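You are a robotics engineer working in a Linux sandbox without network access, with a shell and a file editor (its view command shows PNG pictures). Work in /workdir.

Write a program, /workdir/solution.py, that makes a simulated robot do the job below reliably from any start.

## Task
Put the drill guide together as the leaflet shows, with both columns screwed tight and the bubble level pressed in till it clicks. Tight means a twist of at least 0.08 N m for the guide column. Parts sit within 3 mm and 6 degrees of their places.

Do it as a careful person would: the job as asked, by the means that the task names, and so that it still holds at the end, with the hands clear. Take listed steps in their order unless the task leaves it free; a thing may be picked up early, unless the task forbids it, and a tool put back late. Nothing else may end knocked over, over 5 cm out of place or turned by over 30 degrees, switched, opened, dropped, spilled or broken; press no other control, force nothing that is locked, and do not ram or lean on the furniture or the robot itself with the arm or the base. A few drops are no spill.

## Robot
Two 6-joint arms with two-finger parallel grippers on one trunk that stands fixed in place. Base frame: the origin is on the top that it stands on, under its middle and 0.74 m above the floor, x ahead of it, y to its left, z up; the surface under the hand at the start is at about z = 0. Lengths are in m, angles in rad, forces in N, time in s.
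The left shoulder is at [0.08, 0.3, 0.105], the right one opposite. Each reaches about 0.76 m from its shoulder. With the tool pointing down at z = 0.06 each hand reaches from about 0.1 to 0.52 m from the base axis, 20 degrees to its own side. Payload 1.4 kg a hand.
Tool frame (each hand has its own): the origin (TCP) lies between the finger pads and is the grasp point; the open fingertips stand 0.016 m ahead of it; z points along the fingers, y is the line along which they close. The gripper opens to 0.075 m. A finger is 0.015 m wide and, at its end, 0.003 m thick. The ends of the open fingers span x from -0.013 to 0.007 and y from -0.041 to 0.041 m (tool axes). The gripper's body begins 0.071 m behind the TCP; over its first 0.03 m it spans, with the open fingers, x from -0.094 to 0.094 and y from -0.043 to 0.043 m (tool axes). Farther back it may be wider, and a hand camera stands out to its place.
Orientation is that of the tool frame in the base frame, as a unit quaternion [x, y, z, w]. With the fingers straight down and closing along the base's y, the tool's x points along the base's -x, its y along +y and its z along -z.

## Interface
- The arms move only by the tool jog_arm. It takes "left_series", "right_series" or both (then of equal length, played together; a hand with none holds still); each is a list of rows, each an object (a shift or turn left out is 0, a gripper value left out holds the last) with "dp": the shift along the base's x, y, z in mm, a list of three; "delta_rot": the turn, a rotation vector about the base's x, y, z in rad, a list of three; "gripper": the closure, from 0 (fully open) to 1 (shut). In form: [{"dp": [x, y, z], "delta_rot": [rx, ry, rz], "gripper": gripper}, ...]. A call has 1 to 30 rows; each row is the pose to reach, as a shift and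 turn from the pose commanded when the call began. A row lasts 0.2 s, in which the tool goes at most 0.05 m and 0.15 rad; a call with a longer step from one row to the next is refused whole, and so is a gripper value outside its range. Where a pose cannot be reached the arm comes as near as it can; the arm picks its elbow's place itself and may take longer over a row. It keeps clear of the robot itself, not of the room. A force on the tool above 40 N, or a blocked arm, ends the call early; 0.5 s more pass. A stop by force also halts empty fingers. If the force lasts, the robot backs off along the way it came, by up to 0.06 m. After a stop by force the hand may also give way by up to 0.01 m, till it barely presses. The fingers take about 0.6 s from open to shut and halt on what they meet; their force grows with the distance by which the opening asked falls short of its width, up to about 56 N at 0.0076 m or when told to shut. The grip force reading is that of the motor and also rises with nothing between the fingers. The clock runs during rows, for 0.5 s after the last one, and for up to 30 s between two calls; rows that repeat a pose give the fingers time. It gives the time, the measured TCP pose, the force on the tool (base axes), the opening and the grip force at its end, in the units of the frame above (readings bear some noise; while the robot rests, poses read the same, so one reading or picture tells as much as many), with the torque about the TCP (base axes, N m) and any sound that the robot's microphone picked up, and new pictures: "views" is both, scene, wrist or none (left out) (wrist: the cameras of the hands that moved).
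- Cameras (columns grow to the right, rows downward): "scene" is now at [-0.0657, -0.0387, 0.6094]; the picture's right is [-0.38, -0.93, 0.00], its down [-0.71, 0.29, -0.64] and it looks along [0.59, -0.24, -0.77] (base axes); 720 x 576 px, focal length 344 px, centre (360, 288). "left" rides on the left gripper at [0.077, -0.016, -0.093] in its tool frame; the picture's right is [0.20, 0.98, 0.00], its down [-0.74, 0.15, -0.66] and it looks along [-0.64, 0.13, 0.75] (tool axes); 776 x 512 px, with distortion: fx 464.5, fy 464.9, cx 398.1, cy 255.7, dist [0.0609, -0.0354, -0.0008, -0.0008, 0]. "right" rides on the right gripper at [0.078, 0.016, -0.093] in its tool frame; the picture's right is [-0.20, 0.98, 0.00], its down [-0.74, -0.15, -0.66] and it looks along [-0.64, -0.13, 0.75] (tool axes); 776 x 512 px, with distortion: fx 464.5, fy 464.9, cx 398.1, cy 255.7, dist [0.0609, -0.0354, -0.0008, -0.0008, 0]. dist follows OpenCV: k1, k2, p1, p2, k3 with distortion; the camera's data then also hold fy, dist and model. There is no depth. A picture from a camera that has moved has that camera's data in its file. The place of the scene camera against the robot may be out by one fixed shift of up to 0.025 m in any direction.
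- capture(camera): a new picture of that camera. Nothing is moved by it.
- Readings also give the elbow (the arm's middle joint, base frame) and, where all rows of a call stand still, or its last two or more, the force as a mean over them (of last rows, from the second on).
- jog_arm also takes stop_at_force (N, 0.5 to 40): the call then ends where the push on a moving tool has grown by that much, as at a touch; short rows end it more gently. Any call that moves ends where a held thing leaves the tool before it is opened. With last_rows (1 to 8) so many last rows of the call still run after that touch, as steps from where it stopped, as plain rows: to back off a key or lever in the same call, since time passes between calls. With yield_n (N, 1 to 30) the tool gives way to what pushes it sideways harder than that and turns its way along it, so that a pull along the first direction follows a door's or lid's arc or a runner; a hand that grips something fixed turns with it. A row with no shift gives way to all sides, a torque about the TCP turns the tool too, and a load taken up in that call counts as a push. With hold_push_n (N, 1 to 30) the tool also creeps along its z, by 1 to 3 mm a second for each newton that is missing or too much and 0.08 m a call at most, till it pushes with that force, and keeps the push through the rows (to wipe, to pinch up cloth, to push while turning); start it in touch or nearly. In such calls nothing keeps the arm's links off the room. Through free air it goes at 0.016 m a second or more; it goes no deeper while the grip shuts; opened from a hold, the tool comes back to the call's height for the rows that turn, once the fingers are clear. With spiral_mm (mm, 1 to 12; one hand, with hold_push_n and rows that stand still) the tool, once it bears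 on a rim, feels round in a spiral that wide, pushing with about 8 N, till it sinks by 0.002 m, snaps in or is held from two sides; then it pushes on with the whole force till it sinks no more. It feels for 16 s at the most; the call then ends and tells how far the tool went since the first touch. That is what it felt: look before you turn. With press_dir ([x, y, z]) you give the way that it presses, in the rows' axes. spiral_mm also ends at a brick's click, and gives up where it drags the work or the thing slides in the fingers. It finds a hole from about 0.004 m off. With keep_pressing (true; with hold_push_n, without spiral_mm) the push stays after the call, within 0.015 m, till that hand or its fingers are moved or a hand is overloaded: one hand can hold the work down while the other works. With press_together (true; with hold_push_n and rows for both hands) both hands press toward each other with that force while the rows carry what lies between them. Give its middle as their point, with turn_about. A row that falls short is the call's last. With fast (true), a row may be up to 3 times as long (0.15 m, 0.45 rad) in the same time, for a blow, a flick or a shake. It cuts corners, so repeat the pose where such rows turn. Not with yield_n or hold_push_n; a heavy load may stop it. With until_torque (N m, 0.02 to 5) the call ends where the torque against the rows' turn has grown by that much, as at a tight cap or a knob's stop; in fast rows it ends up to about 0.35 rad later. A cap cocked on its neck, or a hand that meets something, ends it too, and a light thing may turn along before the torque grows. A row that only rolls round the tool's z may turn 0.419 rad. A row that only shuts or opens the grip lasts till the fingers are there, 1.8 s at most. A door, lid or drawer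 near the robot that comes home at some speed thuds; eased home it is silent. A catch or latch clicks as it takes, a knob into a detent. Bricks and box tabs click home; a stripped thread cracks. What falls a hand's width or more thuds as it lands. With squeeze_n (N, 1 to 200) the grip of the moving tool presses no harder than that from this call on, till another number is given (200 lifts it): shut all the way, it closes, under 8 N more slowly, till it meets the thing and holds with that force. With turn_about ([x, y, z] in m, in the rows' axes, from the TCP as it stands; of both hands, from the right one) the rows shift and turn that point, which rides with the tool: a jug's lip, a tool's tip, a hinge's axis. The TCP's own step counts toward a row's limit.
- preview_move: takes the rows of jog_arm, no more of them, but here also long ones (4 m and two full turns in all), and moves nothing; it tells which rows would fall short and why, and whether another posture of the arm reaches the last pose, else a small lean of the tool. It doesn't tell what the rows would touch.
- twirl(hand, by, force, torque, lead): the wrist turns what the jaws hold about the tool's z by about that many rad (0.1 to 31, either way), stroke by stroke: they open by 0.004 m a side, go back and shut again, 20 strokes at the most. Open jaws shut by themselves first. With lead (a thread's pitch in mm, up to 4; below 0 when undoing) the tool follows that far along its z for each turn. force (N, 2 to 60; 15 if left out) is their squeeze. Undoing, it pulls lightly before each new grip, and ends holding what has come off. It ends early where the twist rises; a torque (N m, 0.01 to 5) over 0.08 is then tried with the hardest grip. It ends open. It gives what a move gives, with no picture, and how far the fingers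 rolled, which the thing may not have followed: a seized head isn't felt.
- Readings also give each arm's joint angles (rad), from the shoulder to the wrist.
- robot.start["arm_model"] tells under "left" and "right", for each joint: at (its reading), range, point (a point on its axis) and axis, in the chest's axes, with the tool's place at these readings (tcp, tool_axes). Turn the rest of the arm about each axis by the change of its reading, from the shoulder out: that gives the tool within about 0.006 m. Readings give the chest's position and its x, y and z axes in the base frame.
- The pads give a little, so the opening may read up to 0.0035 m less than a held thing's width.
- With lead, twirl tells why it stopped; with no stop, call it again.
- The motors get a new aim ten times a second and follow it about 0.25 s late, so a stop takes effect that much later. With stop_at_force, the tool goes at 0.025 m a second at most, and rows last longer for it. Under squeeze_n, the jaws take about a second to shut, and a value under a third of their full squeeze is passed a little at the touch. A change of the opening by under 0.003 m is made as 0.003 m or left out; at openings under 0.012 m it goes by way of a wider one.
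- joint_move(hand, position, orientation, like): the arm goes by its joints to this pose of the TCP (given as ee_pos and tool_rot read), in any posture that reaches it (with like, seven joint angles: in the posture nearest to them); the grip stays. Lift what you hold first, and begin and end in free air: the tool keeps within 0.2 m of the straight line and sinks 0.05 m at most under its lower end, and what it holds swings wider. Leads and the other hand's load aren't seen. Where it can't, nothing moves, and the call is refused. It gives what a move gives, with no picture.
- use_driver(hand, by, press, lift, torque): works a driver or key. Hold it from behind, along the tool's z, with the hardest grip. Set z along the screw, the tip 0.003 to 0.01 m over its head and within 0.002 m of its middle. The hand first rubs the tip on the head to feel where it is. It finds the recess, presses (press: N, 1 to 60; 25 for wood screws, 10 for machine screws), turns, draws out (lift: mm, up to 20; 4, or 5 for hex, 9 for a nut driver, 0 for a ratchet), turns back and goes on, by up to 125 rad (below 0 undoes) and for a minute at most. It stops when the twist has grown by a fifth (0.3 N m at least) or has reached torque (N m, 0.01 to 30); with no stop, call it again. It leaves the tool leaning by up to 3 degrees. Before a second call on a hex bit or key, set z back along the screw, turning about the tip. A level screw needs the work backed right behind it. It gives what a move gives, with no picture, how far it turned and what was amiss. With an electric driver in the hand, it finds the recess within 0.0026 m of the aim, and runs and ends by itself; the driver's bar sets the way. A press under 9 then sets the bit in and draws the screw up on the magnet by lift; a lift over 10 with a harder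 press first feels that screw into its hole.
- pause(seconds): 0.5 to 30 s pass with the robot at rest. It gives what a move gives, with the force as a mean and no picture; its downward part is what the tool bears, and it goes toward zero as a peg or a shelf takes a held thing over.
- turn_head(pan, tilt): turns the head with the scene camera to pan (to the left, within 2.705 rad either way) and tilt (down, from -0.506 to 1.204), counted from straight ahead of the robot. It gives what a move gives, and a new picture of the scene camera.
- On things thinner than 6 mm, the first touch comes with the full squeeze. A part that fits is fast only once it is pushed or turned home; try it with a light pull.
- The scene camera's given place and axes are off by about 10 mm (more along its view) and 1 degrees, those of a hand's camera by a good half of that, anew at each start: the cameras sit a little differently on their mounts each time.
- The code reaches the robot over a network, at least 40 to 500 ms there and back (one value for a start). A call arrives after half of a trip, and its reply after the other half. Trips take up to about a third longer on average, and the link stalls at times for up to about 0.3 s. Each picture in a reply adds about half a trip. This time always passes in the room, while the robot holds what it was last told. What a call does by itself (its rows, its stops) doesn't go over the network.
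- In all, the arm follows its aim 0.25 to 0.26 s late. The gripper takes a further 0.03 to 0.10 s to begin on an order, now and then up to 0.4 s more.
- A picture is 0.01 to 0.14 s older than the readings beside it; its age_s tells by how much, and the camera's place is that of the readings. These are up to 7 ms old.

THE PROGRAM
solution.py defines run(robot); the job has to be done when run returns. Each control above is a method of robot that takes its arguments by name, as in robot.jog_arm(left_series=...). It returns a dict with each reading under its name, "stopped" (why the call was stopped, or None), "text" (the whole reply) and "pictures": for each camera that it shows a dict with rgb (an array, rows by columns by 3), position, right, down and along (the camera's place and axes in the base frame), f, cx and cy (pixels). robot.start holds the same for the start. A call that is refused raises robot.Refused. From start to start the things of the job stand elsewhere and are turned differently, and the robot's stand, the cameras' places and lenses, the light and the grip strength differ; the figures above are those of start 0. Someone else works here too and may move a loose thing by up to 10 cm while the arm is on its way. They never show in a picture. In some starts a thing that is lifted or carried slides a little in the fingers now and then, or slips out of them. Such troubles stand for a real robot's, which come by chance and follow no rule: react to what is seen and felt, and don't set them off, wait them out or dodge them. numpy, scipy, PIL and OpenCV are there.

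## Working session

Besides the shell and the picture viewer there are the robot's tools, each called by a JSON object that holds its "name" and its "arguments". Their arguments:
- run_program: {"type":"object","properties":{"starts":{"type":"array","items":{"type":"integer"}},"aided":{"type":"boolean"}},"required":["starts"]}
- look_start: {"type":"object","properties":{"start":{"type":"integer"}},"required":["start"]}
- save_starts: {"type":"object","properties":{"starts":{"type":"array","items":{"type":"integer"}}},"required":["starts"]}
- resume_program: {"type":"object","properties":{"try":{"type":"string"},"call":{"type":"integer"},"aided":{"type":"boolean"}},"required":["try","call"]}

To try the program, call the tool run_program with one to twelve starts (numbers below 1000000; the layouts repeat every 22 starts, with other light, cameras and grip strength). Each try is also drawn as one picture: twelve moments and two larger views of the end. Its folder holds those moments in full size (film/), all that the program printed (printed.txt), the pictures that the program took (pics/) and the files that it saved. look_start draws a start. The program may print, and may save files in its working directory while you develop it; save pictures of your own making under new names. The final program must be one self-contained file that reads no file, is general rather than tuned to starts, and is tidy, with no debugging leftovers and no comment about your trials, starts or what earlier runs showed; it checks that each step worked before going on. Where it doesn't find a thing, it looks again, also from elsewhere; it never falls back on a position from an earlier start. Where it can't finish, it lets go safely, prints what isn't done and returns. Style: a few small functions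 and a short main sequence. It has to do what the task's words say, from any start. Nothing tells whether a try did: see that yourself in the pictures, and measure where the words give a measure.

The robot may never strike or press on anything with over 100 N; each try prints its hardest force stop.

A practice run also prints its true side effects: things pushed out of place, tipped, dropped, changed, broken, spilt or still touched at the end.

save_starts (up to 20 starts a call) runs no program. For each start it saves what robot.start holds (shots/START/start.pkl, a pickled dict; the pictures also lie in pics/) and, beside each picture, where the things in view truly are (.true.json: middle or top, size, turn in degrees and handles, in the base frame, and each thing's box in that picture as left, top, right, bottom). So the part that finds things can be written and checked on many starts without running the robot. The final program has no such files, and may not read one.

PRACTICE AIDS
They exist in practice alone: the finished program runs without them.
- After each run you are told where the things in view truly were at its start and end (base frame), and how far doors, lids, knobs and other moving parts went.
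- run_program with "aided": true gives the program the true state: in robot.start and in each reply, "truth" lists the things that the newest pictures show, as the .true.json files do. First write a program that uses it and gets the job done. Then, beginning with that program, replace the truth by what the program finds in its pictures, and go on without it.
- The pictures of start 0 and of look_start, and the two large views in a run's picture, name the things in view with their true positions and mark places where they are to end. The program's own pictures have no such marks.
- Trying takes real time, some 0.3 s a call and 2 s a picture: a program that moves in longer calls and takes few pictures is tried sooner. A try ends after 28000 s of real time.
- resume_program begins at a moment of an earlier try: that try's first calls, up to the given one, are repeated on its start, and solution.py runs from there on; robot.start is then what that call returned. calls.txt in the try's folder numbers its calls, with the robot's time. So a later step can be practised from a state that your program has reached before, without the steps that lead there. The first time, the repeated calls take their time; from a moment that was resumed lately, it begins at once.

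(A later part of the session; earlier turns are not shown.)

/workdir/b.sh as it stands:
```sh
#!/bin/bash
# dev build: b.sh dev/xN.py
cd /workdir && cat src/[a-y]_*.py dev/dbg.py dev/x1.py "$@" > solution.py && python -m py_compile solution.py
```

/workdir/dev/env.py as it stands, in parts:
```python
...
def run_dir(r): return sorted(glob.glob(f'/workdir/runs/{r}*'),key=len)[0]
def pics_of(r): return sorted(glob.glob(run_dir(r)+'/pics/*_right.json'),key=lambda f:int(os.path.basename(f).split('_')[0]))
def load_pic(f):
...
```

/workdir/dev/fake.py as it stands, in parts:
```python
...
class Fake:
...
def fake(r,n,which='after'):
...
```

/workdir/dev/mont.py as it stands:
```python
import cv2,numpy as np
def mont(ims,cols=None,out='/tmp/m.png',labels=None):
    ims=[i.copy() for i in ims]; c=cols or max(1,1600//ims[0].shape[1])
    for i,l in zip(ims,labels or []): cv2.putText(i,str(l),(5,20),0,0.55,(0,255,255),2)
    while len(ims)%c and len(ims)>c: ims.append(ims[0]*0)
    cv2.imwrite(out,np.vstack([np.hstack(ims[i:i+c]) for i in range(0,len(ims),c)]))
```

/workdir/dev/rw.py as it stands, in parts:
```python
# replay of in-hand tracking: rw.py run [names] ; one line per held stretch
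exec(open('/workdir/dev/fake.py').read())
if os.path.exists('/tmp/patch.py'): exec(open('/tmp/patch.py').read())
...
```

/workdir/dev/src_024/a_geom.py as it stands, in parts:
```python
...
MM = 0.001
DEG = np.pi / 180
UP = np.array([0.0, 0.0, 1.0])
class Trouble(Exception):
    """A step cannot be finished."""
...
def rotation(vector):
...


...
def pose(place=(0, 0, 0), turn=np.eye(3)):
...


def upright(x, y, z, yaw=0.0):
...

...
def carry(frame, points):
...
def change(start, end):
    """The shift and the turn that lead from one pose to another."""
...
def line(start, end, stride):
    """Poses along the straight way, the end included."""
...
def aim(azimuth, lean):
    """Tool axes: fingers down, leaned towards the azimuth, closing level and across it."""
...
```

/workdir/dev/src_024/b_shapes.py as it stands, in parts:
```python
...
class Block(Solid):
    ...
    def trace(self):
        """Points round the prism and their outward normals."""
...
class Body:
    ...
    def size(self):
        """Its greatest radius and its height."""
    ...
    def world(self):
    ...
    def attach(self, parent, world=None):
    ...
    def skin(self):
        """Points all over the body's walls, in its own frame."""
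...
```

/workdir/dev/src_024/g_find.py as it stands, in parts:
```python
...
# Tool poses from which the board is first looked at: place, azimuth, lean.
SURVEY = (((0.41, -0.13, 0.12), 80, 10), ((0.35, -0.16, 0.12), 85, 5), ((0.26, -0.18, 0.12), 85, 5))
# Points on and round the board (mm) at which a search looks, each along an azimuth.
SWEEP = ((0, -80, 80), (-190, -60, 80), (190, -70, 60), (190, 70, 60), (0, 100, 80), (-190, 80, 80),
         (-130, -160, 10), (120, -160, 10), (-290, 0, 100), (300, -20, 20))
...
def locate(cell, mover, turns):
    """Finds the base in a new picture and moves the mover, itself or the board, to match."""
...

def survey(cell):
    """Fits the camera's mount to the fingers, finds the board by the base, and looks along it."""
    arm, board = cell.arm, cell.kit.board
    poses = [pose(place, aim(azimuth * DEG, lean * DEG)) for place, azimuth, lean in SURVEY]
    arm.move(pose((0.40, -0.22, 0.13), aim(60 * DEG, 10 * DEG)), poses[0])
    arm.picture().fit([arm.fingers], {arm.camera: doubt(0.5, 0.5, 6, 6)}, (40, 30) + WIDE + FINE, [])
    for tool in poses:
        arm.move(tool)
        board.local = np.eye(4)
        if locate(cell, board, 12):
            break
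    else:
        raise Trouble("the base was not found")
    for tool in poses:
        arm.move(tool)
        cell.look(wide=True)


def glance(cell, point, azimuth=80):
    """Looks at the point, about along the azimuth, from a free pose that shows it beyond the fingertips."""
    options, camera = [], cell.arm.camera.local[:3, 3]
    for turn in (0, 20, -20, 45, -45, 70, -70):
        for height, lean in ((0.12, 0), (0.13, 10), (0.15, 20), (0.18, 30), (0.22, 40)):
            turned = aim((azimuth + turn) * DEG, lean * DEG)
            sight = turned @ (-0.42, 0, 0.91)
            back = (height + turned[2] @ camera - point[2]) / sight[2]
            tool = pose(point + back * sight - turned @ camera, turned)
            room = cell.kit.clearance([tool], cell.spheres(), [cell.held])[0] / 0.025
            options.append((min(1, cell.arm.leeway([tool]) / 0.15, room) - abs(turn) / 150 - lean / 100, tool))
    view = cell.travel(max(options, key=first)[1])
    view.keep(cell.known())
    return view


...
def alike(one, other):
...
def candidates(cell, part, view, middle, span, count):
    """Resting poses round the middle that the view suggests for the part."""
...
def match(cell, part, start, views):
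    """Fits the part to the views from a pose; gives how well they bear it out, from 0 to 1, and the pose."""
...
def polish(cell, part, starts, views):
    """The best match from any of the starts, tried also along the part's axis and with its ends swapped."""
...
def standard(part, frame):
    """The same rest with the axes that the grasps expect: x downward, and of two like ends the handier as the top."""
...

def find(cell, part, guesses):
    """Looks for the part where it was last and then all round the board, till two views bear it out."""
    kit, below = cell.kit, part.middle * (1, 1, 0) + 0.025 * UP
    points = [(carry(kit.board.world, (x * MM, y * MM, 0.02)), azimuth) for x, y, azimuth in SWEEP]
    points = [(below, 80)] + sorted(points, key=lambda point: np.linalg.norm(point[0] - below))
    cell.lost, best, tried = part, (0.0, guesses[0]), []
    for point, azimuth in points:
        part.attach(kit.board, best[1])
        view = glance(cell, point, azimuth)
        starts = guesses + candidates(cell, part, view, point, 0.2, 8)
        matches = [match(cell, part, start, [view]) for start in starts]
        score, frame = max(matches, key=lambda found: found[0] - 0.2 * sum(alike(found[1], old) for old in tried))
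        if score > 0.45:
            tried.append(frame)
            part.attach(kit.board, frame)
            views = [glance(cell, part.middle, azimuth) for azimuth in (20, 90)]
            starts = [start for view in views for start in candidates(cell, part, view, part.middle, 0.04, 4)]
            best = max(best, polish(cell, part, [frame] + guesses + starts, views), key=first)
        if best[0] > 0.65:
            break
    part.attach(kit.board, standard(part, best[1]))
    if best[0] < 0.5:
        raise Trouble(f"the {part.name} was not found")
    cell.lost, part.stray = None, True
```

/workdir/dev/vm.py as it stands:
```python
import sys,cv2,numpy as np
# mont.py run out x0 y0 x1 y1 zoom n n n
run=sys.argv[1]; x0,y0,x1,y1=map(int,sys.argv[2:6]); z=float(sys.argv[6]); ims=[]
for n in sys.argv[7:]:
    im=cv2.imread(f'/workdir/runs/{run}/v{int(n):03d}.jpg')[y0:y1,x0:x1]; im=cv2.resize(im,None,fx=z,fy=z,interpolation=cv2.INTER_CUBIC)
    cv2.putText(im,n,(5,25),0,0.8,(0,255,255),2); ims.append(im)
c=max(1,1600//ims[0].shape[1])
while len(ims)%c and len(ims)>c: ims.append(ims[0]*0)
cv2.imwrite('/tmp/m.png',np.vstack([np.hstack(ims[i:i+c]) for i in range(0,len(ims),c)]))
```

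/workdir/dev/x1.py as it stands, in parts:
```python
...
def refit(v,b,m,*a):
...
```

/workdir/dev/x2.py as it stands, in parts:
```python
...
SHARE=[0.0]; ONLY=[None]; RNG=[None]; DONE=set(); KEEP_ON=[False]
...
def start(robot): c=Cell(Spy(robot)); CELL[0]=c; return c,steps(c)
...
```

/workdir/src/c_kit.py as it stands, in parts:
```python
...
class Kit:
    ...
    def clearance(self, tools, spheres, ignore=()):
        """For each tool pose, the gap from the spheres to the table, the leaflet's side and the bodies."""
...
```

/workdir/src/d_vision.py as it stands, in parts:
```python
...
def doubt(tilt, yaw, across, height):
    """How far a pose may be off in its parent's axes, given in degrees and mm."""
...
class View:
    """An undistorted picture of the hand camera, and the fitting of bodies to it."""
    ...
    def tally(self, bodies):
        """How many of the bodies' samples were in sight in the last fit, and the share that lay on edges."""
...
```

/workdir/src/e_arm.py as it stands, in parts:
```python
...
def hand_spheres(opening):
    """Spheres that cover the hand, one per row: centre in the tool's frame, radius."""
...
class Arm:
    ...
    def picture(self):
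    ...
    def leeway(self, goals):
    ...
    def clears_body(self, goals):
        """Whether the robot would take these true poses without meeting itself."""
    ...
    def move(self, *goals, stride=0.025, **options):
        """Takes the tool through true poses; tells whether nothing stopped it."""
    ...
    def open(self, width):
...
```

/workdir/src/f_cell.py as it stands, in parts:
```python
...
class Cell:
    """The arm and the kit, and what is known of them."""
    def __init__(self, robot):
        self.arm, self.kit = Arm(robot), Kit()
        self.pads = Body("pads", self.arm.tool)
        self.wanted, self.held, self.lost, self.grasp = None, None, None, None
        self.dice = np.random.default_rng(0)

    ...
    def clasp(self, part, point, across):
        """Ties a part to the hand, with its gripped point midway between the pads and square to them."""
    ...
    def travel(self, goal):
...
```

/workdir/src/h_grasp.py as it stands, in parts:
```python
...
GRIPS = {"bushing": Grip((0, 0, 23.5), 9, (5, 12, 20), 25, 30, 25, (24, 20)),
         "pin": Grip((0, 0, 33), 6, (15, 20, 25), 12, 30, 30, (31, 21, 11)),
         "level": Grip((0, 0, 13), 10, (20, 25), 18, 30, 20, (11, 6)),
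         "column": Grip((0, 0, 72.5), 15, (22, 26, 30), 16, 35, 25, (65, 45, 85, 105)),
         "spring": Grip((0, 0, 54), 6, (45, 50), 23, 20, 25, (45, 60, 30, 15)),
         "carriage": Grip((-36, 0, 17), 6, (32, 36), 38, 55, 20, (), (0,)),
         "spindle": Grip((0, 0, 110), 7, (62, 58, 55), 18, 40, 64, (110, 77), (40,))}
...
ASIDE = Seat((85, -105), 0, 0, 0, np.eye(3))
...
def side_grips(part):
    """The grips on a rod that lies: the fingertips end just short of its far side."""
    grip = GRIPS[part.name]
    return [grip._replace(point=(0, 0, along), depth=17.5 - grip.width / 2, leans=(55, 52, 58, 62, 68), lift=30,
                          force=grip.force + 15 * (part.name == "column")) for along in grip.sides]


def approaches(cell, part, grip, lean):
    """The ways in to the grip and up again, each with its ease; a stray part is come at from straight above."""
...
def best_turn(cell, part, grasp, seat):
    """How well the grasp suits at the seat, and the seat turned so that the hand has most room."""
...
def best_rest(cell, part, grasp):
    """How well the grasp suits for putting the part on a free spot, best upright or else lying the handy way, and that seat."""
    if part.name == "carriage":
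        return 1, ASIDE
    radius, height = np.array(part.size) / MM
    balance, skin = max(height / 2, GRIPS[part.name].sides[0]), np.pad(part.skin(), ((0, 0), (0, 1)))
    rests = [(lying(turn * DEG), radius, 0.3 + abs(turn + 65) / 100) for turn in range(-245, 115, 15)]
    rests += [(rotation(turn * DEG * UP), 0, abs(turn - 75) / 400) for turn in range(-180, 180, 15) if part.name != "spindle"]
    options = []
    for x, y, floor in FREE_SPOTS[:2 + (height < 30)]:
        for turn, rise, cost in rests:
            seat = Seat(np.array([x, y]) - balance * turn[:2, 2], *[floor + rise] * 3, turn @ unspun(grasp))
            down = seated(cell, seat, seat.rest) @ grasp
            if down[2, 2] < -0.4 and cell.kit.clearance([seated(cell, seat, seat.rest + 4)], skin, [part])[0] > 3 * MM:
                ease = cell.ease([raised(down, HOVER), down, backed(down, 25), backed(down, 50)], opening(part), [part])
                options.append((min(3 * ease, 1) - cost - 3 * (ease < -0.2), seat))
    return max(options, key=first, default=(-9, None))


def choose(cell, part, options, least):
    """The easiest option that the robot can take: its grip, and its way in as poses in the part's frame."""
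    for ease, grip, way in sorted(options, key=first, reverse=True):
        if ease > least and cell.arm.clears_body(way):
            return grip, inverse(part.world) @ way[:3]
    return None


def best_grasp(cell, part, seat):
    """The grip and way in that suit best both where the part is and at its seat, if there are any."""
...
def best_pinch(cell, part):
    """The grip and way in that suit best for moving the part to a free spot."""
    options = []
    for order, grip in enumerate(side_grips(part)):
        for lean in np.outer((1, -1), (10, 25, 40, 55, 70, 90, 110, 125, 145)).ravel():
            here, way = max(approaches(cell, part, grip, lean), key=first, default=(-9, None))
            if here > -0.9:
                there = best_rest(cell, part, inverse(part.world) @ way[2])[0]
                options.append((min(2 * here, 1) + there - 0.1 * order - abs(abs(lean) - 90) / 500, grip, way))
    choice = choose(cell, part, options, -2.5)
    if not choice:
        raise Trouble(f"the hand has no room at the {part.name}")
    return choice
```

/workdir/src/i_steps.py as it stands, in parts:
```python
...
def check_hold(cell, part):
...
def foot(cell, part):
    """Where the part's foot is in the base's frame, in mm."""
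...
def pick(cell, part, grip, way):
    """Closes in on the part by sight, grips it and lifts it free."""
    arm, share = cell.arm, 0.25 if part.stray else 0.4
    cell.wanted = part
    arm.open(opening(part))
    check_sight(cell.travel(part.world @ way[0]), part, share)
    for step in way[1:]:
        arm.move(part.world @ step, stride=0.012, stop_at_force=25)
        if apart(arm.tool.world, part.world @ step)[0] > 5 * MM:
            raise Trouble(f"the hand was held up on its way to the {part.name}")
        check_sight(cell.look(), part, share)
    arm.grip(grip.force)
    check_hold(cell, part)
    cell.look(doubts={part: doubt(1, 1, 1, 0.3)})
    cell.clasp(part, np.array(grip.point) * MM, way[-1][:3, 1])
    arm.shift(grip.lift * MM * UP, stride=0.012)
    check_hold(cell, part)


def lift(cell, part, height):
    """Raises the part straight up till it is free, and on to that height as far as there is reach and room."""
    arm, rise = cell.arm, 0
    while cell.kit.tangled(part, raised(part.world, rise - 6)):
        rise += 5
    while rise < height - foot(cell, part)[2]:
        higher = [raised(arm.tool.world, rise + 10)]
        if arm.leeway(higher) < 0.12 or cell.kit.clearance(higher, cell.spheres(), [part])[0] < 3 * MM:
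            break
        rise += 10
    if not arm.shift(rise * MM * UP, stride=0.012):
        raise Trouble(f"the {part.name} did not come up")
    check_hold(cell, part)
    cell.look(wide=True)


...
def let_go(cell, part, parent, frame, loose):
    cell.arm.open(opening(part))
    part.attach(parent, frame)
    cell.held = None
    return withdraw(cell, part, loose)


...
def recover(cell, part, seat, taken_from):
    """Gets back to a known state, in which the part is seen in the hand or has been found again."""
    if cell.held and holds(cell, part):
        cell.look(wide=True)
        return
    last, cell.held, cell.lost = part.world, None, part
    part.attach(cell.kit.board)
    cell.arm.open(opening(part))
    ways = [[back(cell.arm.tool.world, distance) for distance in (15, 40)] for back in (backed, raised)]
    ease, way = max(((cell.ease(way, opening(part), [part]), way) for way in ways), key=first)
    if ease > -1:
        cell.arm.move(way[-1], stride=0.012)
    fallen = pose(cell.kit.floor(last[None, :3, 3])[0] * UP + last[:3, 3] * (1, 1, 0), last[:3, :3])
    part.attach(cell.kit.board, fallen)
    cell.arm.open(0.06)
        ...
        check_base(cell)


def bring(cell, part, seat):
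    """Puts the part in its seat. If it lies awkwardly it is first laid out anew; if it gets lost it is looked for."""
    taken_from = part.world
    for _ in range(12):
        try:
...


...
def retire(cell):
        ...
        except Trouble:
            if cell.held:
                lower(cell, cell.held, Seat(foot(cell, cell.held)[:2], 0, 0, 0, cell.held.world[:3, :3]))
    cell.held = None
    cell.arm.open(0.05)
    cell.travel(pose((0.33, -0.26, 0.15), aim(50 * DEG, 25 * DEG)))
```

View /tmp/m.png

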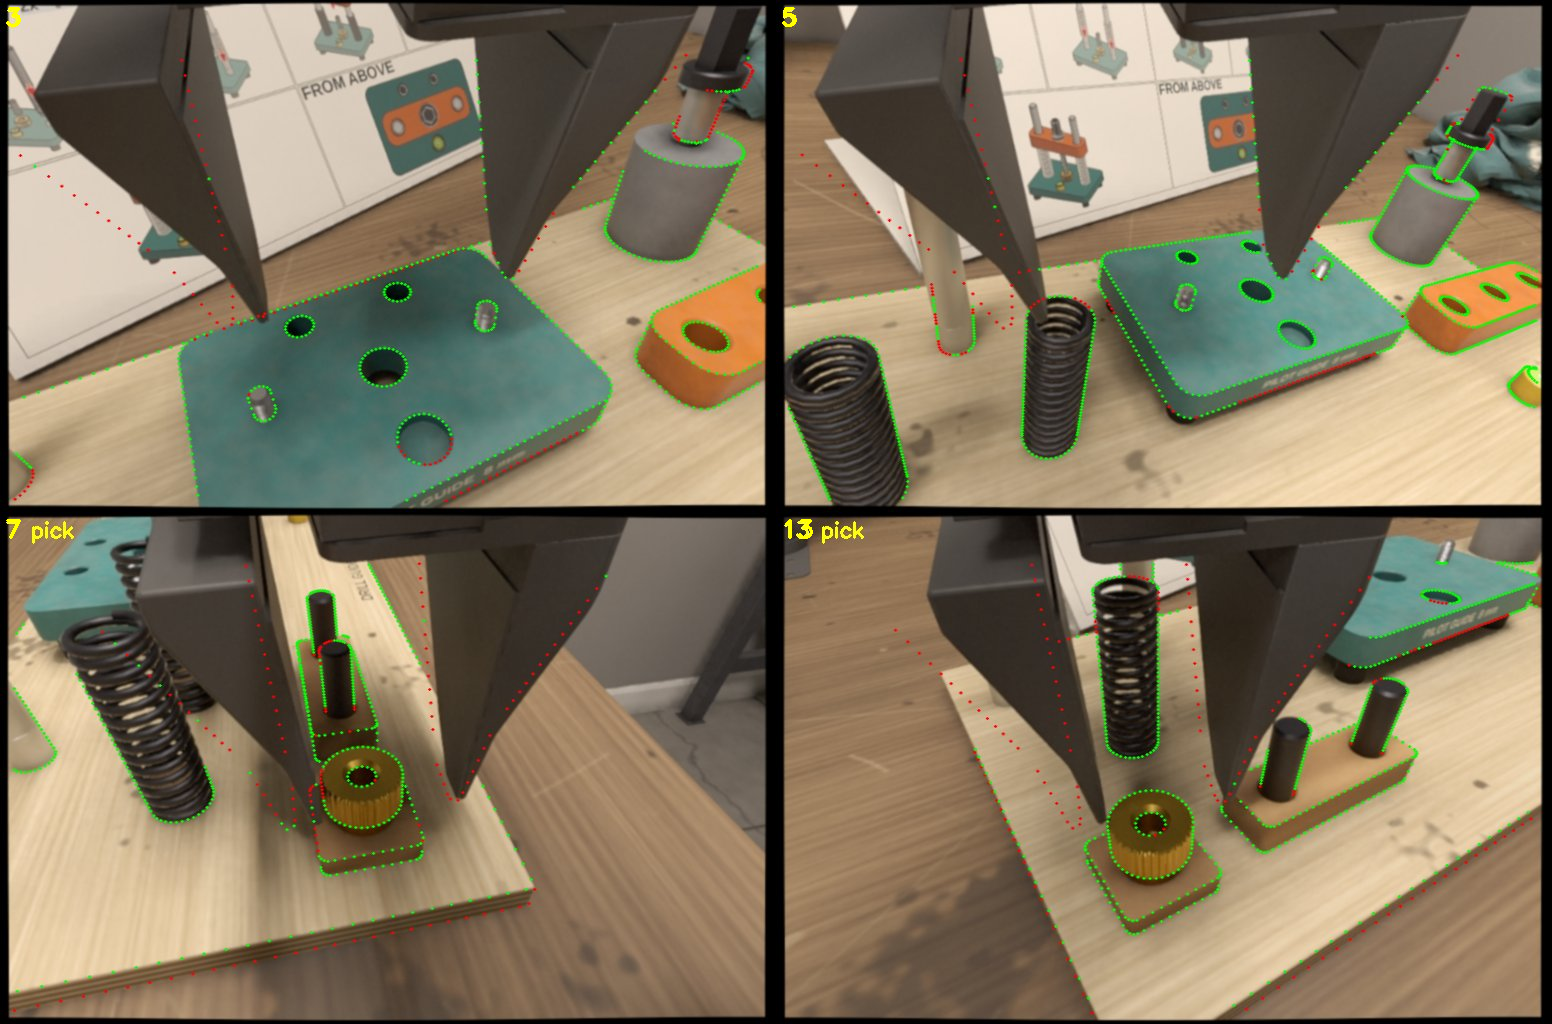

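```bash
cd /workdir; cat > /tmp/a7.py <<'E'
exec(open('/workdir/dev/fake.py').read())
import itertools
for d in sorted(glob.glob('/workdir/runs/02[345]*')):
    r=os.path.basename(d); no=int(r.split('start')[-1]); fs=pics_of(r)
    c=Cell(Fake(no)); a=c.arm; l=a.camera.local.copy(); out=[]; t=time.time()
    for k in (1,3,4,5):
        a.camera.local=l; v=View(load_pic(fs[k]),a.camera,a.fingers)
        v.refit([a.fingers],a.camera,doubt(.5,.5,6,6),9*MM*np.array(list(itertools.product((0,1,-1),repeat=3))),[],50,0.8)
        out.append(f"{np.round(change(l,a.camera.local)[:3]/MM,1)} {v.tally([a.fingers])[1]:.2f}")
    c,e=fake(r,3); P=[pose(p,aim(az*DEG,le*DEG)) for p,az,le in SURVEY]
    print(r,*out,round((time.time()-t)/4,1),np.round(c.kit.clearance(P,hand_spheres(0.075))/MM),round(c.kit.clearance(line(P[1],P[2],.005),hand_spheres(0.075)).min()/MM))
E
python /tmp/a7.py
```

```text
023_start0 [-9.6 -2.5  5.8] 0.99 [-9.6 -2.7  5.7] 0.96 [-9.7 -2.6  5.7] 0.92 [-9.5 -3.   5.7] 0.94 0.5 [53. 27. 27.] 10
023_start13 [ 7.3  3.1 -6.5] 0.98 [ 7.4  2.8 -6.5] 0.96 [ 7.2  2.8 -6.5] 0.96 [ 7.2  2.8 -6.6] 0.87 0.5 [56. 37. 46.] 23
023_start19 [-1.1  9.3 -0. ] 0.96 [-1.1  9.4  0.1] 0.95 [-1.   9.2  0. ] 0.99 [-1.4 10.  -0.3] 0.85 0.5 [59. 40. 42.] 21
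023_start21 [-4.7  3.7  6.6] 0.97 [-4.7  3.6  6.5] 0.96 [-4.7  3.6  6.5] 0.96 [-4.7  3.7  6.4] 0.85 0.5 [62. 45. 50.] 30
024_start1 [ 2.2  0.5 -5.4] 1.00 [ 2.2  0.4 -5.4] 1.00 [ 2.2  0.2 -5.4] 0.99 [ 2.2  0.2 -5.5] 0.90 0.8 [54. 35. 36.] 13
024_start11 [-3.6 -3.1 -3.3] 1.00 [-3.7 -3.1 -3.3] 0.99 [-3.6 -3.3 -3.3] 1.00 [-3.7 -2.9 -3.5] 0.82 0.6 [57. 35. 27.] 10
024_start13 [ 7.3  3.  -6.5] 0.96 [ 7.3  2.9 -6.5] 0.96 [ 7.2  2.8 -6.5] 0.96 [ 7.3  2.7 -6.6] 0.87 0.5 [57. 38. 47.] 24
024_start15 [ 4.9 -1.7 -8.5] 0.98 [ 4.9 -1.8 -8.5] 0.99 [ 4.9 -1.9 -8.6] 0.98 [ 4.9 -1.7 -8.8] 0.87 0.6 [53. 31. 26.] 5
024_start16 [-4.   2.3  7.1] 1.00 [-4.   2.3  7.1] 0.99 [-4.1  2.2  7. ] 0.99 [-4.1  2.4  6.8] 0.88 0.5 [53. 36. 34.] 11
024_start2 [-8.   2.4  0. ] 0.98 [-8.   2.3  0. ] 0.99 [-7.9  2.  -0. ] 0.99 [-8.   2.6 -0.2] 0.87 0.7 [53. 34. 31.] 9
024_start20 [5.7 2.6 2. ] 0.99 [5.8 2.6 2. ] 0.99 [5.8 2.4 1.9] 0.99 [5.8 2.5 1.8] 0.90 0.7 [57. 37. 38.] 18
024_start7 [ 1.4  0.8 -5.5] 0.98 [ 1.4  0.9 -5.5] 1.00 [ 1.4  0.7 -5.6] 0.98 [ 1.4  0.8 -5.6] 0.90 0.5 [56. 36. 36.] 15
025_start1 [ 2.2  0.6 -5.4] 1.00 [ 2.2  0.4 -5.4] 0.99 [ 2.2  0.3 -5.4] 0.98 [ 2.2  0.3 -5.6] 0.89 0.5 [54. 33. 32.] 9
025_start2 [-8.   2.3  0. ] 0.98 [-8.   2.3  0. ] 0.99 [-7.9  2.  -0. ] 0.98 [-8.   2.5 -0.2] 0.87 0.6 [53. 34. 31.] 9
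025_start20 [5.7 2.7 1.9] 0.99 [5.7 2.7 2. ] 0.99 [5.8 2.5 1.9] 0.95 [5.8 2.4 1.9] 0.90 0.8 [57. 37. 44.] 23
025_start22 [ 4.8  4.7 -3.9] 1.00 [ 4.9  4.6 -3.9] 0.99 [ 4.7  4.8 -4. ] 0.94 [ 4.9  4.4 -4. ] 0.93 0.7 [53. 27. 34.] 14
025_start23 [ 0.9 -0.  -0.3] 1.00 [ 0.9  0.  -0.3] 1.00 [ 0.9 -0.3 -0.4] 1.00 [ 0.9 -0.4 -0.4] 0.88 0.7 [54. 33. 32.] 9
025_start24 [0.6 4.  4.7] 1.00 [0.6 4.  4.7] 0.97 [0.7 3.7 4.7] 0.99 [0.5 4.2 4.4] 0.89 0.7 [53. 32. 26.] 6
025_start25 [10.3  5.3 -8.7] 1.00 [10.2  5.5 -8.7] 1.00 [10.3  5.4 -8.7] 0.98 [ 12.4   5.9 -11.2] 0.95 0.6 [51. 23. 14.] 5
025_start3 [-1.6 -2.6  2.6] 1.00 [-1.6 -2.6  2.6] 1.00 [-1.6 -2.6  2.5] 0.99 [-1.6 -2.3  2.5] 0.91 0.5 [51. 25. 19.] 4
025_start4 [ 6.1  0.4 -8.5] 0.99 [ 6.1  0.4 -8.5] 1.00 [ 6.   0.5 -8.5] 0.99 [ 6.1  0.6 -8.8] 0.93 0.5 [51. 28. 21.] 4
025_start5 [-2.  -2.4  1.1] 1.00 [-2.  -2.3  1.1] 0.96 [-2.1 -2.4  1.1] 0.97 [-2.  -2.3  1.1] 0.91 0.5 [56. 36. 36.] 15
```

```bash
cd /workdir; python - <<'E'
def sub(f,a,b):
    s=open(f).read(); assert s.count(a)==1,(f,a,s.count(a)); open(f,'w').write(s.replace(a,b))
G='src/g_find.py'
sub(G,'((0.35, -0.16, 0.12), 85, 5), ((0.26, -0.18, 0.12), 85, 5))','((0.35, -0.18, 0.12), 85, 5), ((0.26, -0.20, 0.12), 85, 5))')
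s=open(G).read(); a=s.index('def survey('); b=s.index('def glance(')
s=s[:a]+'''def calibrate(arm):
    """Fits the camera's mount to the outline of the fingers; tells whether it fits."""
    shifts = 9 * MM * (np.indices((3, 3, 3)).reshape(3, -1).T - 1)
    return arm.picture().refit([arm.fingers], arm.camera, doubt(0.5, 0.5, 6, 6), shifts, [], 50, 0.8)


def survey(cell):
    """Finds the camera's mount by the fingers and the board by the base, and looks along the board."""
    arm, board = cell.arm, cell.kit.board
    poses = [pose(place, aim(azimuth * DEG, lean * DEG)) for place, azimuth, lean in SURVEY]
    arm.move(pose((0.40, -0.22, 0.13), aim(60 * DEG, 10 * DEG)))
    for tool in poses:
        arm.move(tool)
        board.local = np.eye(4)
        if calibrate(arm) and locate(cell, board, 12):
            break
    else:
        raise Trouble("the base was not found")
    for tool in poses:
        cell.travel(tool)


'''+s[b:]
open(G,'w').write(s)
E
grep -n "TRUE\|^== recover" runs/024_start1/trace.txt | head -5 | cut -c1-200; sed -n 305,345p runs/025_start5/trace.txt | cut -c1-220; grep -n "pic" runs/025_start5/trace.txt | sed -n '95,104p' | cut -c1-100
```

```text
1290:== recover spindle [0 0]
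1302:== recover spindle [0 0]
1314:== recover spindle [0 0]
1326:== recover spindle [0 0]
1338:== recover spindle [0 0]
      column [-150.4   35.1    0. ] r[ 0.3 -0.4  0.1] e column [178. -78.  87.] y3.0 t0 | e column [252. -74.  87.] y3.0 t0
  [193] t224 n4 dp[-0.3 -0.4 25. ] dr[-0.  0.  0.]  -> [249.2 -68.4 127.7] F[ 0.2  0.4 -3.5] M[ 0.02 -0.05  0.  ] w15.5 gf34.9
== carry_over column [48  0]
== lift column
  [194] t225 n6 dp[-0.5 -0.7 49.9] dr[-0. -0.  0.]  -> [249.  -68.7 177.3] F[-0.3 -1.1 -2.7] M[ 0.    0.02 -0.01] w0.0 gf10.5 >> stopped in row 5 (right hand): the held thing left the tool; the commanded pose is now the 
   !! lift the column did not come up
== recover column [48  0]
  [195] t227 n2 dp[0 0 0] dr[0. 0. 0.] g0.56  -> [249.2 -69.  177.7] F[-0.8 -0.2 -0.3] M[-0.02  0.   -0.03] w33.0 gf0.1
  [196] t228 n5 dp[ -4.1 -36.5  18. ] dr[-0.3 -0.1  0. ]  -> [ 244.5 -104.5  194.8] F[-0.2  0.4 -1.4] M[-0.02  0.    0.02] w33.0 gf0.1
  [197] t230 n2 dp[0 0 0] dr[0. 0. 0.] g0.20  -> [ 244.9 -105.1  195.7] F[-0.6  0.4  0.5] M[ 0.   -0.01  0.  ] w60.1 gf0.1
== find column
   route [array([ 257., -143.,  150.])] cpu 0.0
  [198] t231 n4 dp[ 10.9 -44.1 -40.4] dr[-3.1  0.4  0.2]  -> [ 253.8 -150.7  155.4] F[1.3 1.8 0.7] M[-0.01  0.    0.01] w60.1 gf0.1
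  pic78 find tcp[ 253.8 -143.9  150.8] off[ 0.   6.8 -4.6] fix[-0.9  1.   0.6] boar88/0.74 base271/0.76 bush72/1.00 pin54/1.00 pin54/1.00 leve69/0.90 colu136/0.97 spri96/0.98 spri59/1.00 stan40/1.00
   route [array([ 258., -157.,  170.]), array([ 290., -168.,  143.]), array([332., -81., 169.]), array([276., -86., 120.])] cpu 0.6
  [200] t257 n4 dp[  5.4 -13.7  18.6] dr[  0.6   2.5 -16.1]  -> [ 260.3 -163.3  173.3] F[-1.8 -0.4 -0.9] M[0.04 0.01 0.  ] w60.1 gf0.0
  [201] t258 n3 dp[ 32.2 -10.4 -26.7] dr[-4.5  4.6 -8.5]  -> [ 292.3 -173.4  147.3] F[-2.1 -0.9 -1.2] M[0.02 0.01 0.01] w60.1 gf0.1
  [202] t260 n7 dp[36.5 91.9 24.1] dr[ -5.8   4.  -36.9]  -> [328.5 -81.4 170.6] F[-2.5 -2.  -2.3] M[0.   0.02 0.04] w60.1 gf0.1
  [203] t262 n4 dp[-54.3  -6.  -49.7] dr[-1.8  4.7  1.6]  -> [275.7 -88.  120.2] F[3.1 3.2 2.1] M[-0.03  0.03 -0.02] w60.1 gf0.0
  pic79 find tcp[278.9 -85.8 119.2] off[ 3.2  2.2 -1. ] fix[ 1.   0.4 -0.2] boar181/0.82 base179/0.69 bush72/1.00 pin55/0.96 pin54/0.91 spri104/0.97 carr32/1.00 stan32/1.00
   route [array([260., -92., 191.]), array([ 230., -147.,  143.]), array([ 267., -152.,  180.])] cpu 0.4
  [205] t265 n6 dp[-21.   -7.8  73.1] dr[ 4.9 -5.3 26.9]  -> [255.  -95.1 193.6] F[-0.1 -0.3 -0.8] M[ 0.01 -0.03  0.01] w60.1 gf0.0
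  [206] t267 n7 dp[-25.8 -61.9 -45.9] dr[17.9 -5.7 29.6]  -> [ 229.2 -158.   148.1] F[1.1 0.1 1.5] M[ 0.01  0.02 -0.03] w60.1 gf0.0
  [207] t268 n4 dp[37.6 -3.1 36.1] dr[ 1.1 -6.2 12.8]  -> [ 266.5 -161.   184.3] F[-1.1  0.6 -1.6] M[-0.03 -0.07  0.02] w60.1 gf0.0
  pic80 find tcp[ 265.4 -151.6  180.2] off[-1.1  9.4 -4.1] fix[-1.6 -0.2  0.1] boar72/0.67 base145/0.92 bush72/1.00 pin55/0.95 pin54/0.94 leve66/0.98 colu134/1.00 spri35/1.00 spri17/1.00
   > polish 0.65 mid[253. -80.  93.] t16 dir-101
   route [array([ 185., -128.,  150.])] cpu 0.0
  [209] t276 n6 dp[-83.4  26.6 -28.5] dr[ -6.9   3.5 -30.6]  -> [ 183.4 -134.3  156.2] F[0.3 0.9 1.3] M[ 0.    0.   -0.02] w60.1 gf0.1
  pic81 find tcp[ 185.3 -128.6  150. ] off[ 1.9  5.7 -6.2] fix[-0.2 -0.9 -0.4] boar142/0.80 base232/0.78 bush72/1.00 pin26/1.00 pin11/1.00 leve68/0.74 colu131/0.98 spri104/0.88 spri91/0.98 carr10/1.00 stan98/1.00 spin55/
   route [array([ 228., -201.,  120.])] cpu 0.0
  [211] t300 n6 dp[ 48.7 -72.9 -33.1] dr[-21.4   4.6  18.9]  -> [ 231.7 -206.7  123.2] F[-0.4 -0.1  1.4] M[0.02 0.04 0.02] w60.1 gf0.0
  pic82 find tcp[ 229.3 -198.8  120.6] off[-2.4  7.9 -2.6] fix[1.4 1.5 0.5] boar328/0.81 base128/0.83 leve36/0.83 spri104/0.96 spri104/1.00 carr60/0.97 stan34/1.00
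   route [array([279., -28., 120.])] cpu 0.1
  [213] t333 n10 dp[ 40.5 176.8  -2.4] dr[  3.6   1.4 -59.7]  -> [272.8 -29.6 121.4] F[1.3 1.9 1.2] M[-0.01  0.02  0.03] w60.1 gf0.0
  pic83 find tcp[280.4 -29.2 120.5] off[ 7.6  0.4 -0.9] fix[ 0.4 -1.  -0. ] boar138/0.67 base217/0.88 pin19/0.89 leve30/0.60 spri104/0.33 carr161/1.00 stan13/1.00
   route [array([241., -47., 147.]), array([287., -33., 130.])] cpu 0.1
  [215] t335 n4 dp[-39.7 -19.   27.7] dr[ 2.6 -3.3 17.6]  -> [233.4 -49.2 149.6] F[-1.3 -2.1 -0.9] M[ 0.    0.03 -0.02] w60.1 gf0.1
  [216] t338 n9 dp[ 44.8  14.5 -15.9] dr[ 2.7 -5.2 52.9]  -> [277.9 -33.9 133. ] F[-0.7 -0.1  0.9] M[-0.05  0.01 -0.02] w60.1 gf0.0
  pic84 find tcp[285.6 -32.3 129.1] off[ 7.7  1.6 -3.9] fix[-1.5  0.1 -0.1] boar54/0.81 base43/0.98 pin54/0.91
   > polish 0.44 mid[335.   4.  48.] t106 dir168
   route [array([414., -67., 130.])] cpu 0.0
369:  pic91 find tcp[ 418.3 -220.5  120.6] off[-4.4  2.  -3.7] fix[-0.4  1.6 -0. ] boar163/0.69 base
372:  pic92 find tcp[444.1 -93.5 131.9] off[ 1.2 -4.7 -2.9] fix[-0.8 -1.3  0.4] boar61/1.00 base89/0
375:  pic93 find tcp[ 445.4 -111.   148.6] off[ 0.3 -1.3 -4.7] fix[-0.9  1.3 -0.3] boar55/1.00 base8
379:  pic94 find tcp[ 268.7 -300.6  117.6] off[-9.2 13.6 -2.2] fix[ 3.1  0.7 -0.8] boar193/0.70 base
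382:  pic95 find tcp[ 438.6 -377.5  132.2] off[-13.3   6.3  -2.7] fix[-2.   0.   1.7] boar44/0.02 ca
385:  pic96 find tcp[ 483.9 -361.3  119.1] off[-10.9   3.2  -5.4] fix[ 0.4 -0.9 -1.5] boar88/0.57 ba
389:  pic97 find tcp[ 469.8 -181.6  179.3] off[-3.2 -2.  -6.7] fix[-1.1 -0.9  0.7] boar76/0.99 base2
392:  pic98 find tcp[423.6 -26.2 151.8] off[ 4.  -4.2 -6.6] fix[-1.3  1.2 -0.6] boar72/1.00 base81/1
395:  pic99 find tcp[ 452.3 -148.5  181.7] off[-1.4 -1.9 -4.3] fix[ 0.9 -2.5  1.4] boar41/1.00 base5
399:  pic100 find tcp[ 488.6 -303.5  126.9] off[-10.7   1.8  -3.7] fix[ 0.6  3.6 -1.2] boar61/0.61 c
```

```bash
cd /workdir; python dev/vm.py 025_start5 0 0 776 512 0.68 78 79 80 81 100 101 102 103 105
```

```text
(no output)
```

View /tmp/m.png

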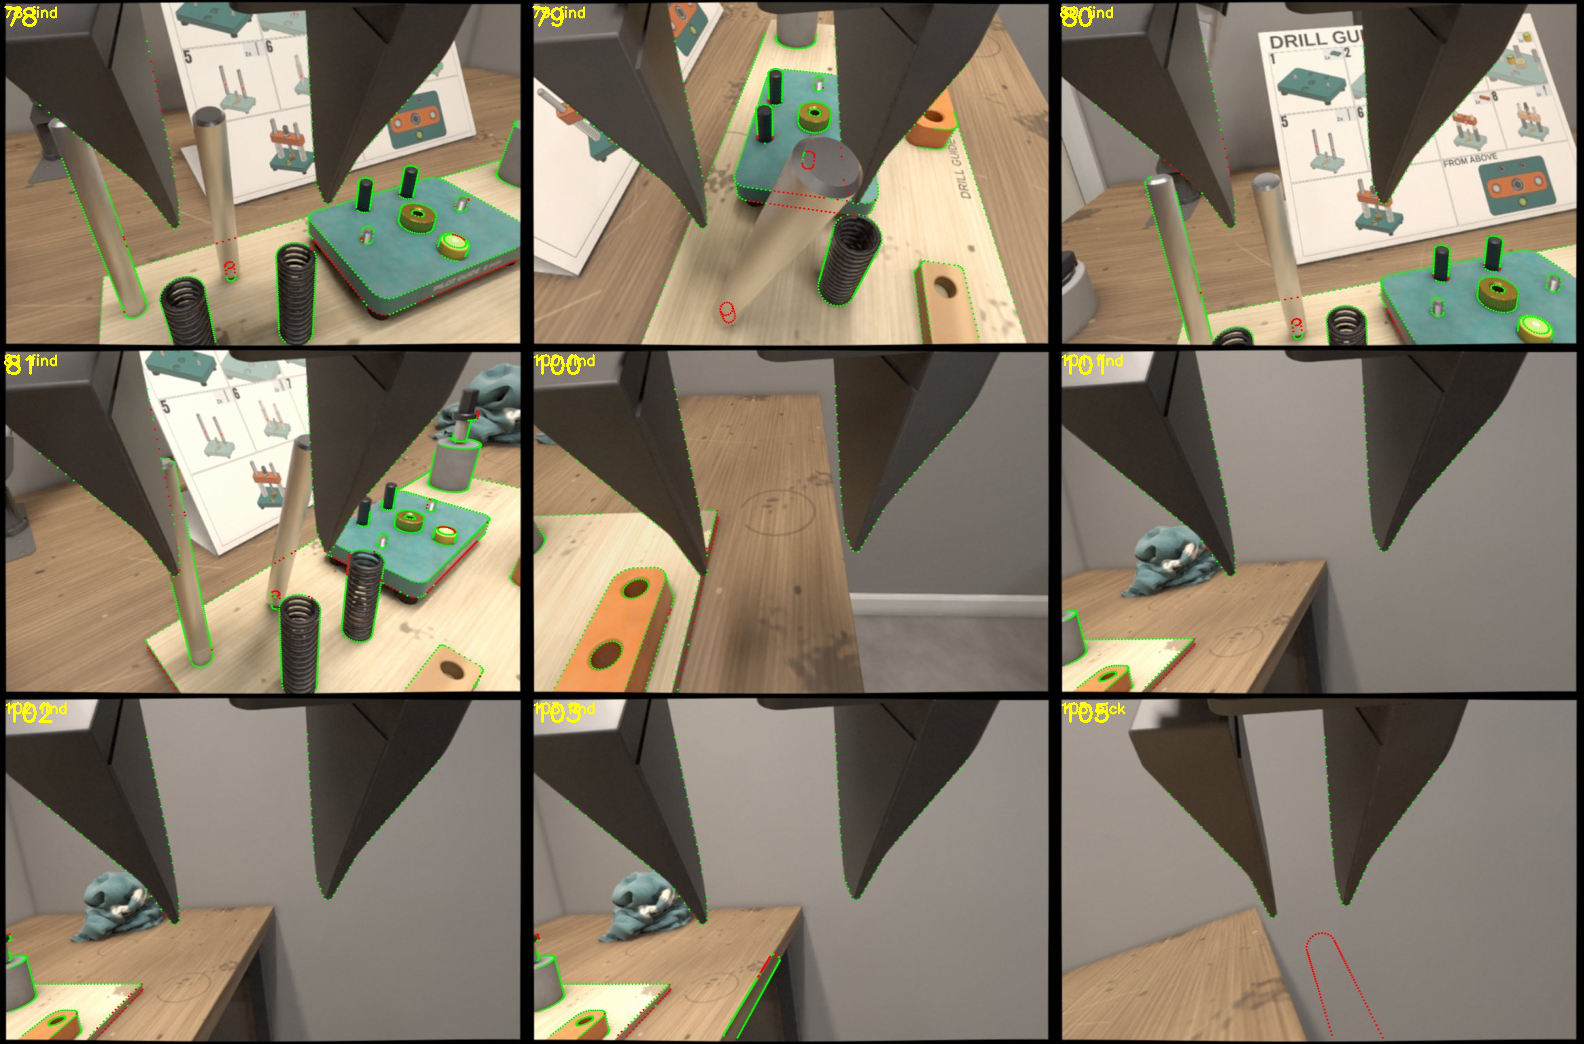

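```bash
cd /workdir; python - <<'E'
def sub(f,a,b):
    s=open(f).read(); assert s.count(a)==1,(f,a,s.count(a)); open(f,'w').write(s.replace(a,b))
G='src/g_find.py'; H='src/h_grasp.py'; S='src/i_steps.py'
sub('src/f_cell.py','''        self.dice =''','''        self.last_sure, self.misses = None, []
        self.dice =''')
sub(G,'''            options.append((min(1, cell.arm.leeway([tool]) / 0.15, room) - abs(turn) / 150 - lean / 100, tool))''',
'''            ease = min(1, cell.arm.leeway([tool]) / 0.15, room, (back - 0.1) / 0.1)
            options.append((ease - abs(turn) / 150 - lean / 100, tool))''')
s=open(G).read(); a=s.index('def find(')
s=s[:a]+'''def odds(cell, part, found, tried):
    """A match's score, less if it is far from where the part last was for sure or where it was sought in vain."""
    score, frame = found
    distance = np.linalg.norm((carry(frame, part.size[1] / 2 * UP) - cell.last_sure)[:2])
    return score - max(0, distance - 0.1) / 2 - 0.1 * sum(alike(frame, other) for other in tried)


def find(cell, part, guesses):
    """Looks for the part where it was last and then all round the board, till two views bear it out."""
    kit, below = cell.kit, cell.last_sure * (1, 1, 0) + 0.025 * UP
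    points = [(carry(kit.board.world, (x * MM, y * MM, 0.02)), azimuth) for x, y, azimuth in SWEEP]
    points = [(below, 80)] + sorted(points, key=lambda point: np.linalg.norm(point[0] - below))
    best, tried = (0.0, guesses[0]), []
    for point, azimuth in points:
        part.attach(kit.board, best[1])
        view = glance(cell, point, azimuth)
        starts = guesses + candidates(cell, part, view, point, 0.2, 8)
        matches = [match(cell, part, start, [view]) for start in starts]
        found = max(matches, key=lambda found: odds(cell, part, found, cell.misses + 2 * tried))
        if odds(cell, part, found, []) > 0.4:
            tried.append(found[1])
            part.attach(kit.board, found[1])
            views = [glance(cell, part.middle, azimuth) for azimuth in (20, 90)]
            starts = [start for view in views for start in candidates(cell, part, view, part.middle, 0.04, 4)]
            found = polish(cell, part, [found[1]] + guesses + starts, views)
            best = max(best, (odds(cell, part, found, cell.misses), found[1]), key=first)
        if best[0] > 0.62:
            break
    part.attach(kit.board, standard(part, best[1]))
    if best[0] < 0.45:
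        raise Trouble(f"the {part.name} was not found")
    cell.lost, part.stray = None, True


'''
open(G,'w').write(s)
sub(H,'38, 55, 20, (), (0,)),','38, 55, 20, (-36, 0, 36), (0,)),')
sub(H,'''    """The grips on a rod that lies: the fingertips end just short of its far side."""
    grip = GRIPS[part.name]
''','''    """The grips on a part that lies; on a rod the fingertips end just short of its far side."""
    grip = GRIPS[part.name]
    if part.name == "carriage":
        return [grip._replace(point=(along, 0, 17), azimuths=(0, 180)) for along in grip.sides]
''')
sub(H,'''        return 1, ASIDE
''','''        return max((best_turn(cell, part, grasp, ASIDE._replace(turn=rotation(turn * UP))) for turn in (0, np.pi)), key=first)
''')
sub(H,'''    for ease, grip, way in sorted(options, key=first, reverse=True):
        if ease > least and cell.arm.clears_body(way):''','''    variety = 0.1 * len(cell.misses)
    for ease, grip, way in sorted(options, key=lambda option: cell.dice.normal(-option[0], variety)):
        if ease > least and cell.arm.clears_body(way):''')
sub(H,'''"""The easiest option that the robot can take: its grip''','''"""The easiest option that the robot can take, varied after misses: its grip''')
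sub(S,'''    part.attach(parent, frame)
    cell.held = None
''','''    part.attach(parent, frame)
    cell.held, cell.last_sure = None, part.middle
''')
sub(S,'''    cell.clasp(part,''','''    cell.misses = []
    cell.clasp(part,''')
sub(S,'''    last, cell.held, cell.lost = part.world, None, part
''','''    if cell.held:
        cell.last_sure = part.middle
    elif part.stray:
        cell.misses.append(part.world)
    last, cell.held, cell.lost = part.world, None, part
''')
sub(S,'''    taken_from = part.world
    for _ in range(12):''','''    taken_from, cell.last_sure, cell.misses = part.world, part.middle, []
    for _ in range(12):''')
sub(S,'''        raise Trouble(f"the {part.name} did not come up")
    check_hold(cell, part)
''','''        raise Trouble(f"the {part.name} did not come up")
''')
E
cat > /tmp/a8.py <<'E'
exec(open('/workdir/dev/fake.py').read())
import re
def pic_at(r,s,k=0):
    L=open(run_dir(r)+'/trace.txt').read(); t=L[:[m.start() for m in re.finditer(s,L)][k]]; return int(re.findall(r'pic(\d+) ',t)[-1])
def show(c,p,ch):
    if not ch: return 'none'
    g,w=ch; T=p.world@w[2]; return f"at{g.point} az{round(np.arctan2(-T[0,1],T[1,1])/DEG)} tilt{180-round(np.arccos(T[2,2])/DEG)} z{np.round(T[:3,2],2)}"
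c,e=fake('025_start1',pic_at('025_start1','best_grasp none')); p=c.kit.parts['carriage'][0]; home=p.world; rng=np.random.default_rng(0)
print(show(c,p,best_pinch(c,p)))
P0=c.kit.board.world@pose((.18,-.012,.012))
for k in range(40):
    d=rng.uniform(.03,.1); a=rng.uniform(0,6.3); F=pose((d*np.cos(a),d*np.sin(a),0))@P0@upright(0,0,0,rng.normal(0,.15)); p.attach(c.kit.board,F)
    if c.kit.clearance([F],np.pad(p.skin(),((0,0),(0,1)))[::1]+(0,0,0.003,0),[p])[0]<0.002: continue
    t=time.time(); ch=best_grasp(c,p,ASIDE)
    if not ch:
        try: ch=best_pinch(c,p); s='pinch '+show(c,p,ch)+f' rest {best_rest(c,p,ch[1][2])[0]:.2f}'
        except Trouble as x: s=str(x)
    else: s=show(c,p,ch)
    print(np.round(foot(c,p)[:2]),s,round(time.time()-t,1))
E
python /tmp/a8.py
```

```text
at(-36, 0, 17) az-3 tilt25 z[ 0.43 -0.02 -0.9 ]
[193. -72.] at(-36, 0, 17) az2 tilt32 z[ 0.53  0.02 -0.85] 0.0
[ 172. -115.] at(-36, 0, 17) az-7 tilt32 z[ 0.53 -0.06 -0.85] 0.0
[ 220. -130.] at(-36, 0, 17) az0 tilt32 z[ 0.53 -0.   -0.85] 0.0
[268. -24.] the hand has no room at the carriage 0.5
[208. -75.] at(-36, 0, 17) az-4 tilt32 z[ 0.53 -0.03 -0.85] 0.0
[162. -77.] at(-36, 0, 17) az2 tilt32 z[ 0.53  0.02 -0.85] 0.0
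[ 143. -134.] at(-36, 0, 17) az1 tilt32 z[ 0.53  0.01 -0.85] 0.0
[230. -83.] at(-36, 0, 17) az6 tilt32 z[ 0.53  0.05 -0.85] 0.0
[131. -68.] at(-36, 0, 17) az12 tilt32 z[ 0.52  0.11 -0.85] 0.0
[199. -74.] at(-36, 0, 17) az2 tilt32 z[ 0.53  0.02 -0.85] 0.0
[214. -75.] at(-36, 0, 17) az5 tilt32 z[ 0.53  0.04 -0.85] 0.0
[222. -58.] at(-36, 0, 17) az5 tilt32 z[ 0.53  0.04 -0.85] 0.0
[155. -71.] at(-36, 0, 17) az5 tilt32 z[ 0.53  0.05 -0.85] 0.0
[239. -59.] at(-36, 0, 17) az15 tilt32 z[ 0.51  0.14 -0.85] 0.0
[275. -72.] at(-36, 0, 17) az7 tilt32 z[ 0.53  0.07 -0.85] 0.0
[253. -74.] at(-36, 0, 17) az4 tilt32 z[ 0.53  0.04 -0.85] 0.0
[254. -77.] at(-36, 0, 17) az14 tilt32 z[ 0.51  0.13 -0.85] 0.0
[201. -66.] at(-36, 0, 17) az-5 tilt32 z[ 0.53 -0.04 -0.85] 0.0
[ 222. -125.] at(-36, 0, 17) az-12 tilt32 z[ 0.52 -0.11 -0.85] 0.0
[196. -87.] at(-36, 0, 17) az8 tilt32 z[ 0.53  0.07 -0.85] 0.0
[272. -18.] pinch at(-36, 0, 17) az4 tilt40 z[ 0.64  0.05 -0.77] rest 0.81 0.5
[252. -30.] pinch at(0, 0, 17) az-6 tilt40 z[ 0.64 -0.07 -0.77] rest 1.00 0.5
[182. -74.] at(-36, 0, 17) az1 tilt32 z[ 0.53  0.01 -0.85] 0.0
[267.  -4.] the hand has no room at the carriage 0.4
```

```bash
cd /workdir; python - <<'E'
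def sub(f,a,b):
    s=open(f).read(); assert s.count(a)==1,(f,a,s.count(a)); open(f,'w').write(s.replace(a,b))
sub('src/i_steps.py','''        raise Trouble(f"the {part.name} did not come up")
''','''        raise Trouble(f"the {part.name} did not come up")
    check_hold(cell, part)
''')
E
cat > /tmp/a9.py <<'E'
exec(open('/tmp/a8.py').read().split('print(show')[0])
for xy in ((267,-4),(268,-24),(150,-28),(146,-10)):
    p.attach(c.kit.board,c.kit.base.world@pose((xy[0]*MM,xy[1]*MM,0))); print(xy)
    for g in side_grips(p):
        print('  ',g.point,np.round([max(approaches(c,p,g,l),key=first,default=(-9,))[0] for l in (10,25,40,55,-10,-25)],2))
E
python /tmp/a9.py
```

```text
(267, -4)
   (-36, 0, 17) [-9.05 -9.05 -4.3  -5.29 -9.05 -9.05]
   (0, 0, 17) [-9.05 -9.05 -9.05 -1.41 -9.05 -9.05]
   (36, 0, 17) [-9.05 -9.05 -9.05 -1.41 -9.05 -9.05]
(268, -24)
   (-36, 0, 17) [-9.05 -9.05 -0.83 -1.41 -9.05 -9.05]
   (0, 0, 17) [-9.05 -9.05 -9.05 -1.41 -9.05 -9.05]
   (36, 0, 17) [-9.05 -9.05 -9.05 -1.41 -9.05 -9.05]
(150, -28)
   (-36, 0, 17) [ 0.31  0.93 -1.01 -2.25 -9.05 -9.05]
   (0, 0, 17) [-9.05  0.11 -1.59 -2.25 -9.05 -9.05]
   (36, 0, 17) [-9.05 -0.13 -1.35 -2.25 -9.05 -9.05]
(146, -10)
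   (-36, 0, 17) [-0.17  0.65 -0.91 -2.25 -9.05 -9.05]
   (0, 0, 17) [-9.05 -0.98 -1.94 -2.25 -9.05 -9.05]
   (36, 0, 17) [-9.05 -9.05 -3.81 -2.25 -9.05 -9.05]
```

```bash
cd /workdir; sed -i 's/(10, 25, 40, 55, 70, 90, 110, 125, 145)/(10, 25, 40, 47, 55, 70, 90, 110, 125, 145)/' src/h_grasp.py; cat > dev/x6.py <<'E'
SHARE[0]=0.5; KEEP_ON[0]=True; ONLY[0]=('column','spring','carriage','spindle')
E
./b.sh dev/x2.py dev/x6.py
```

```text
(no output)
```

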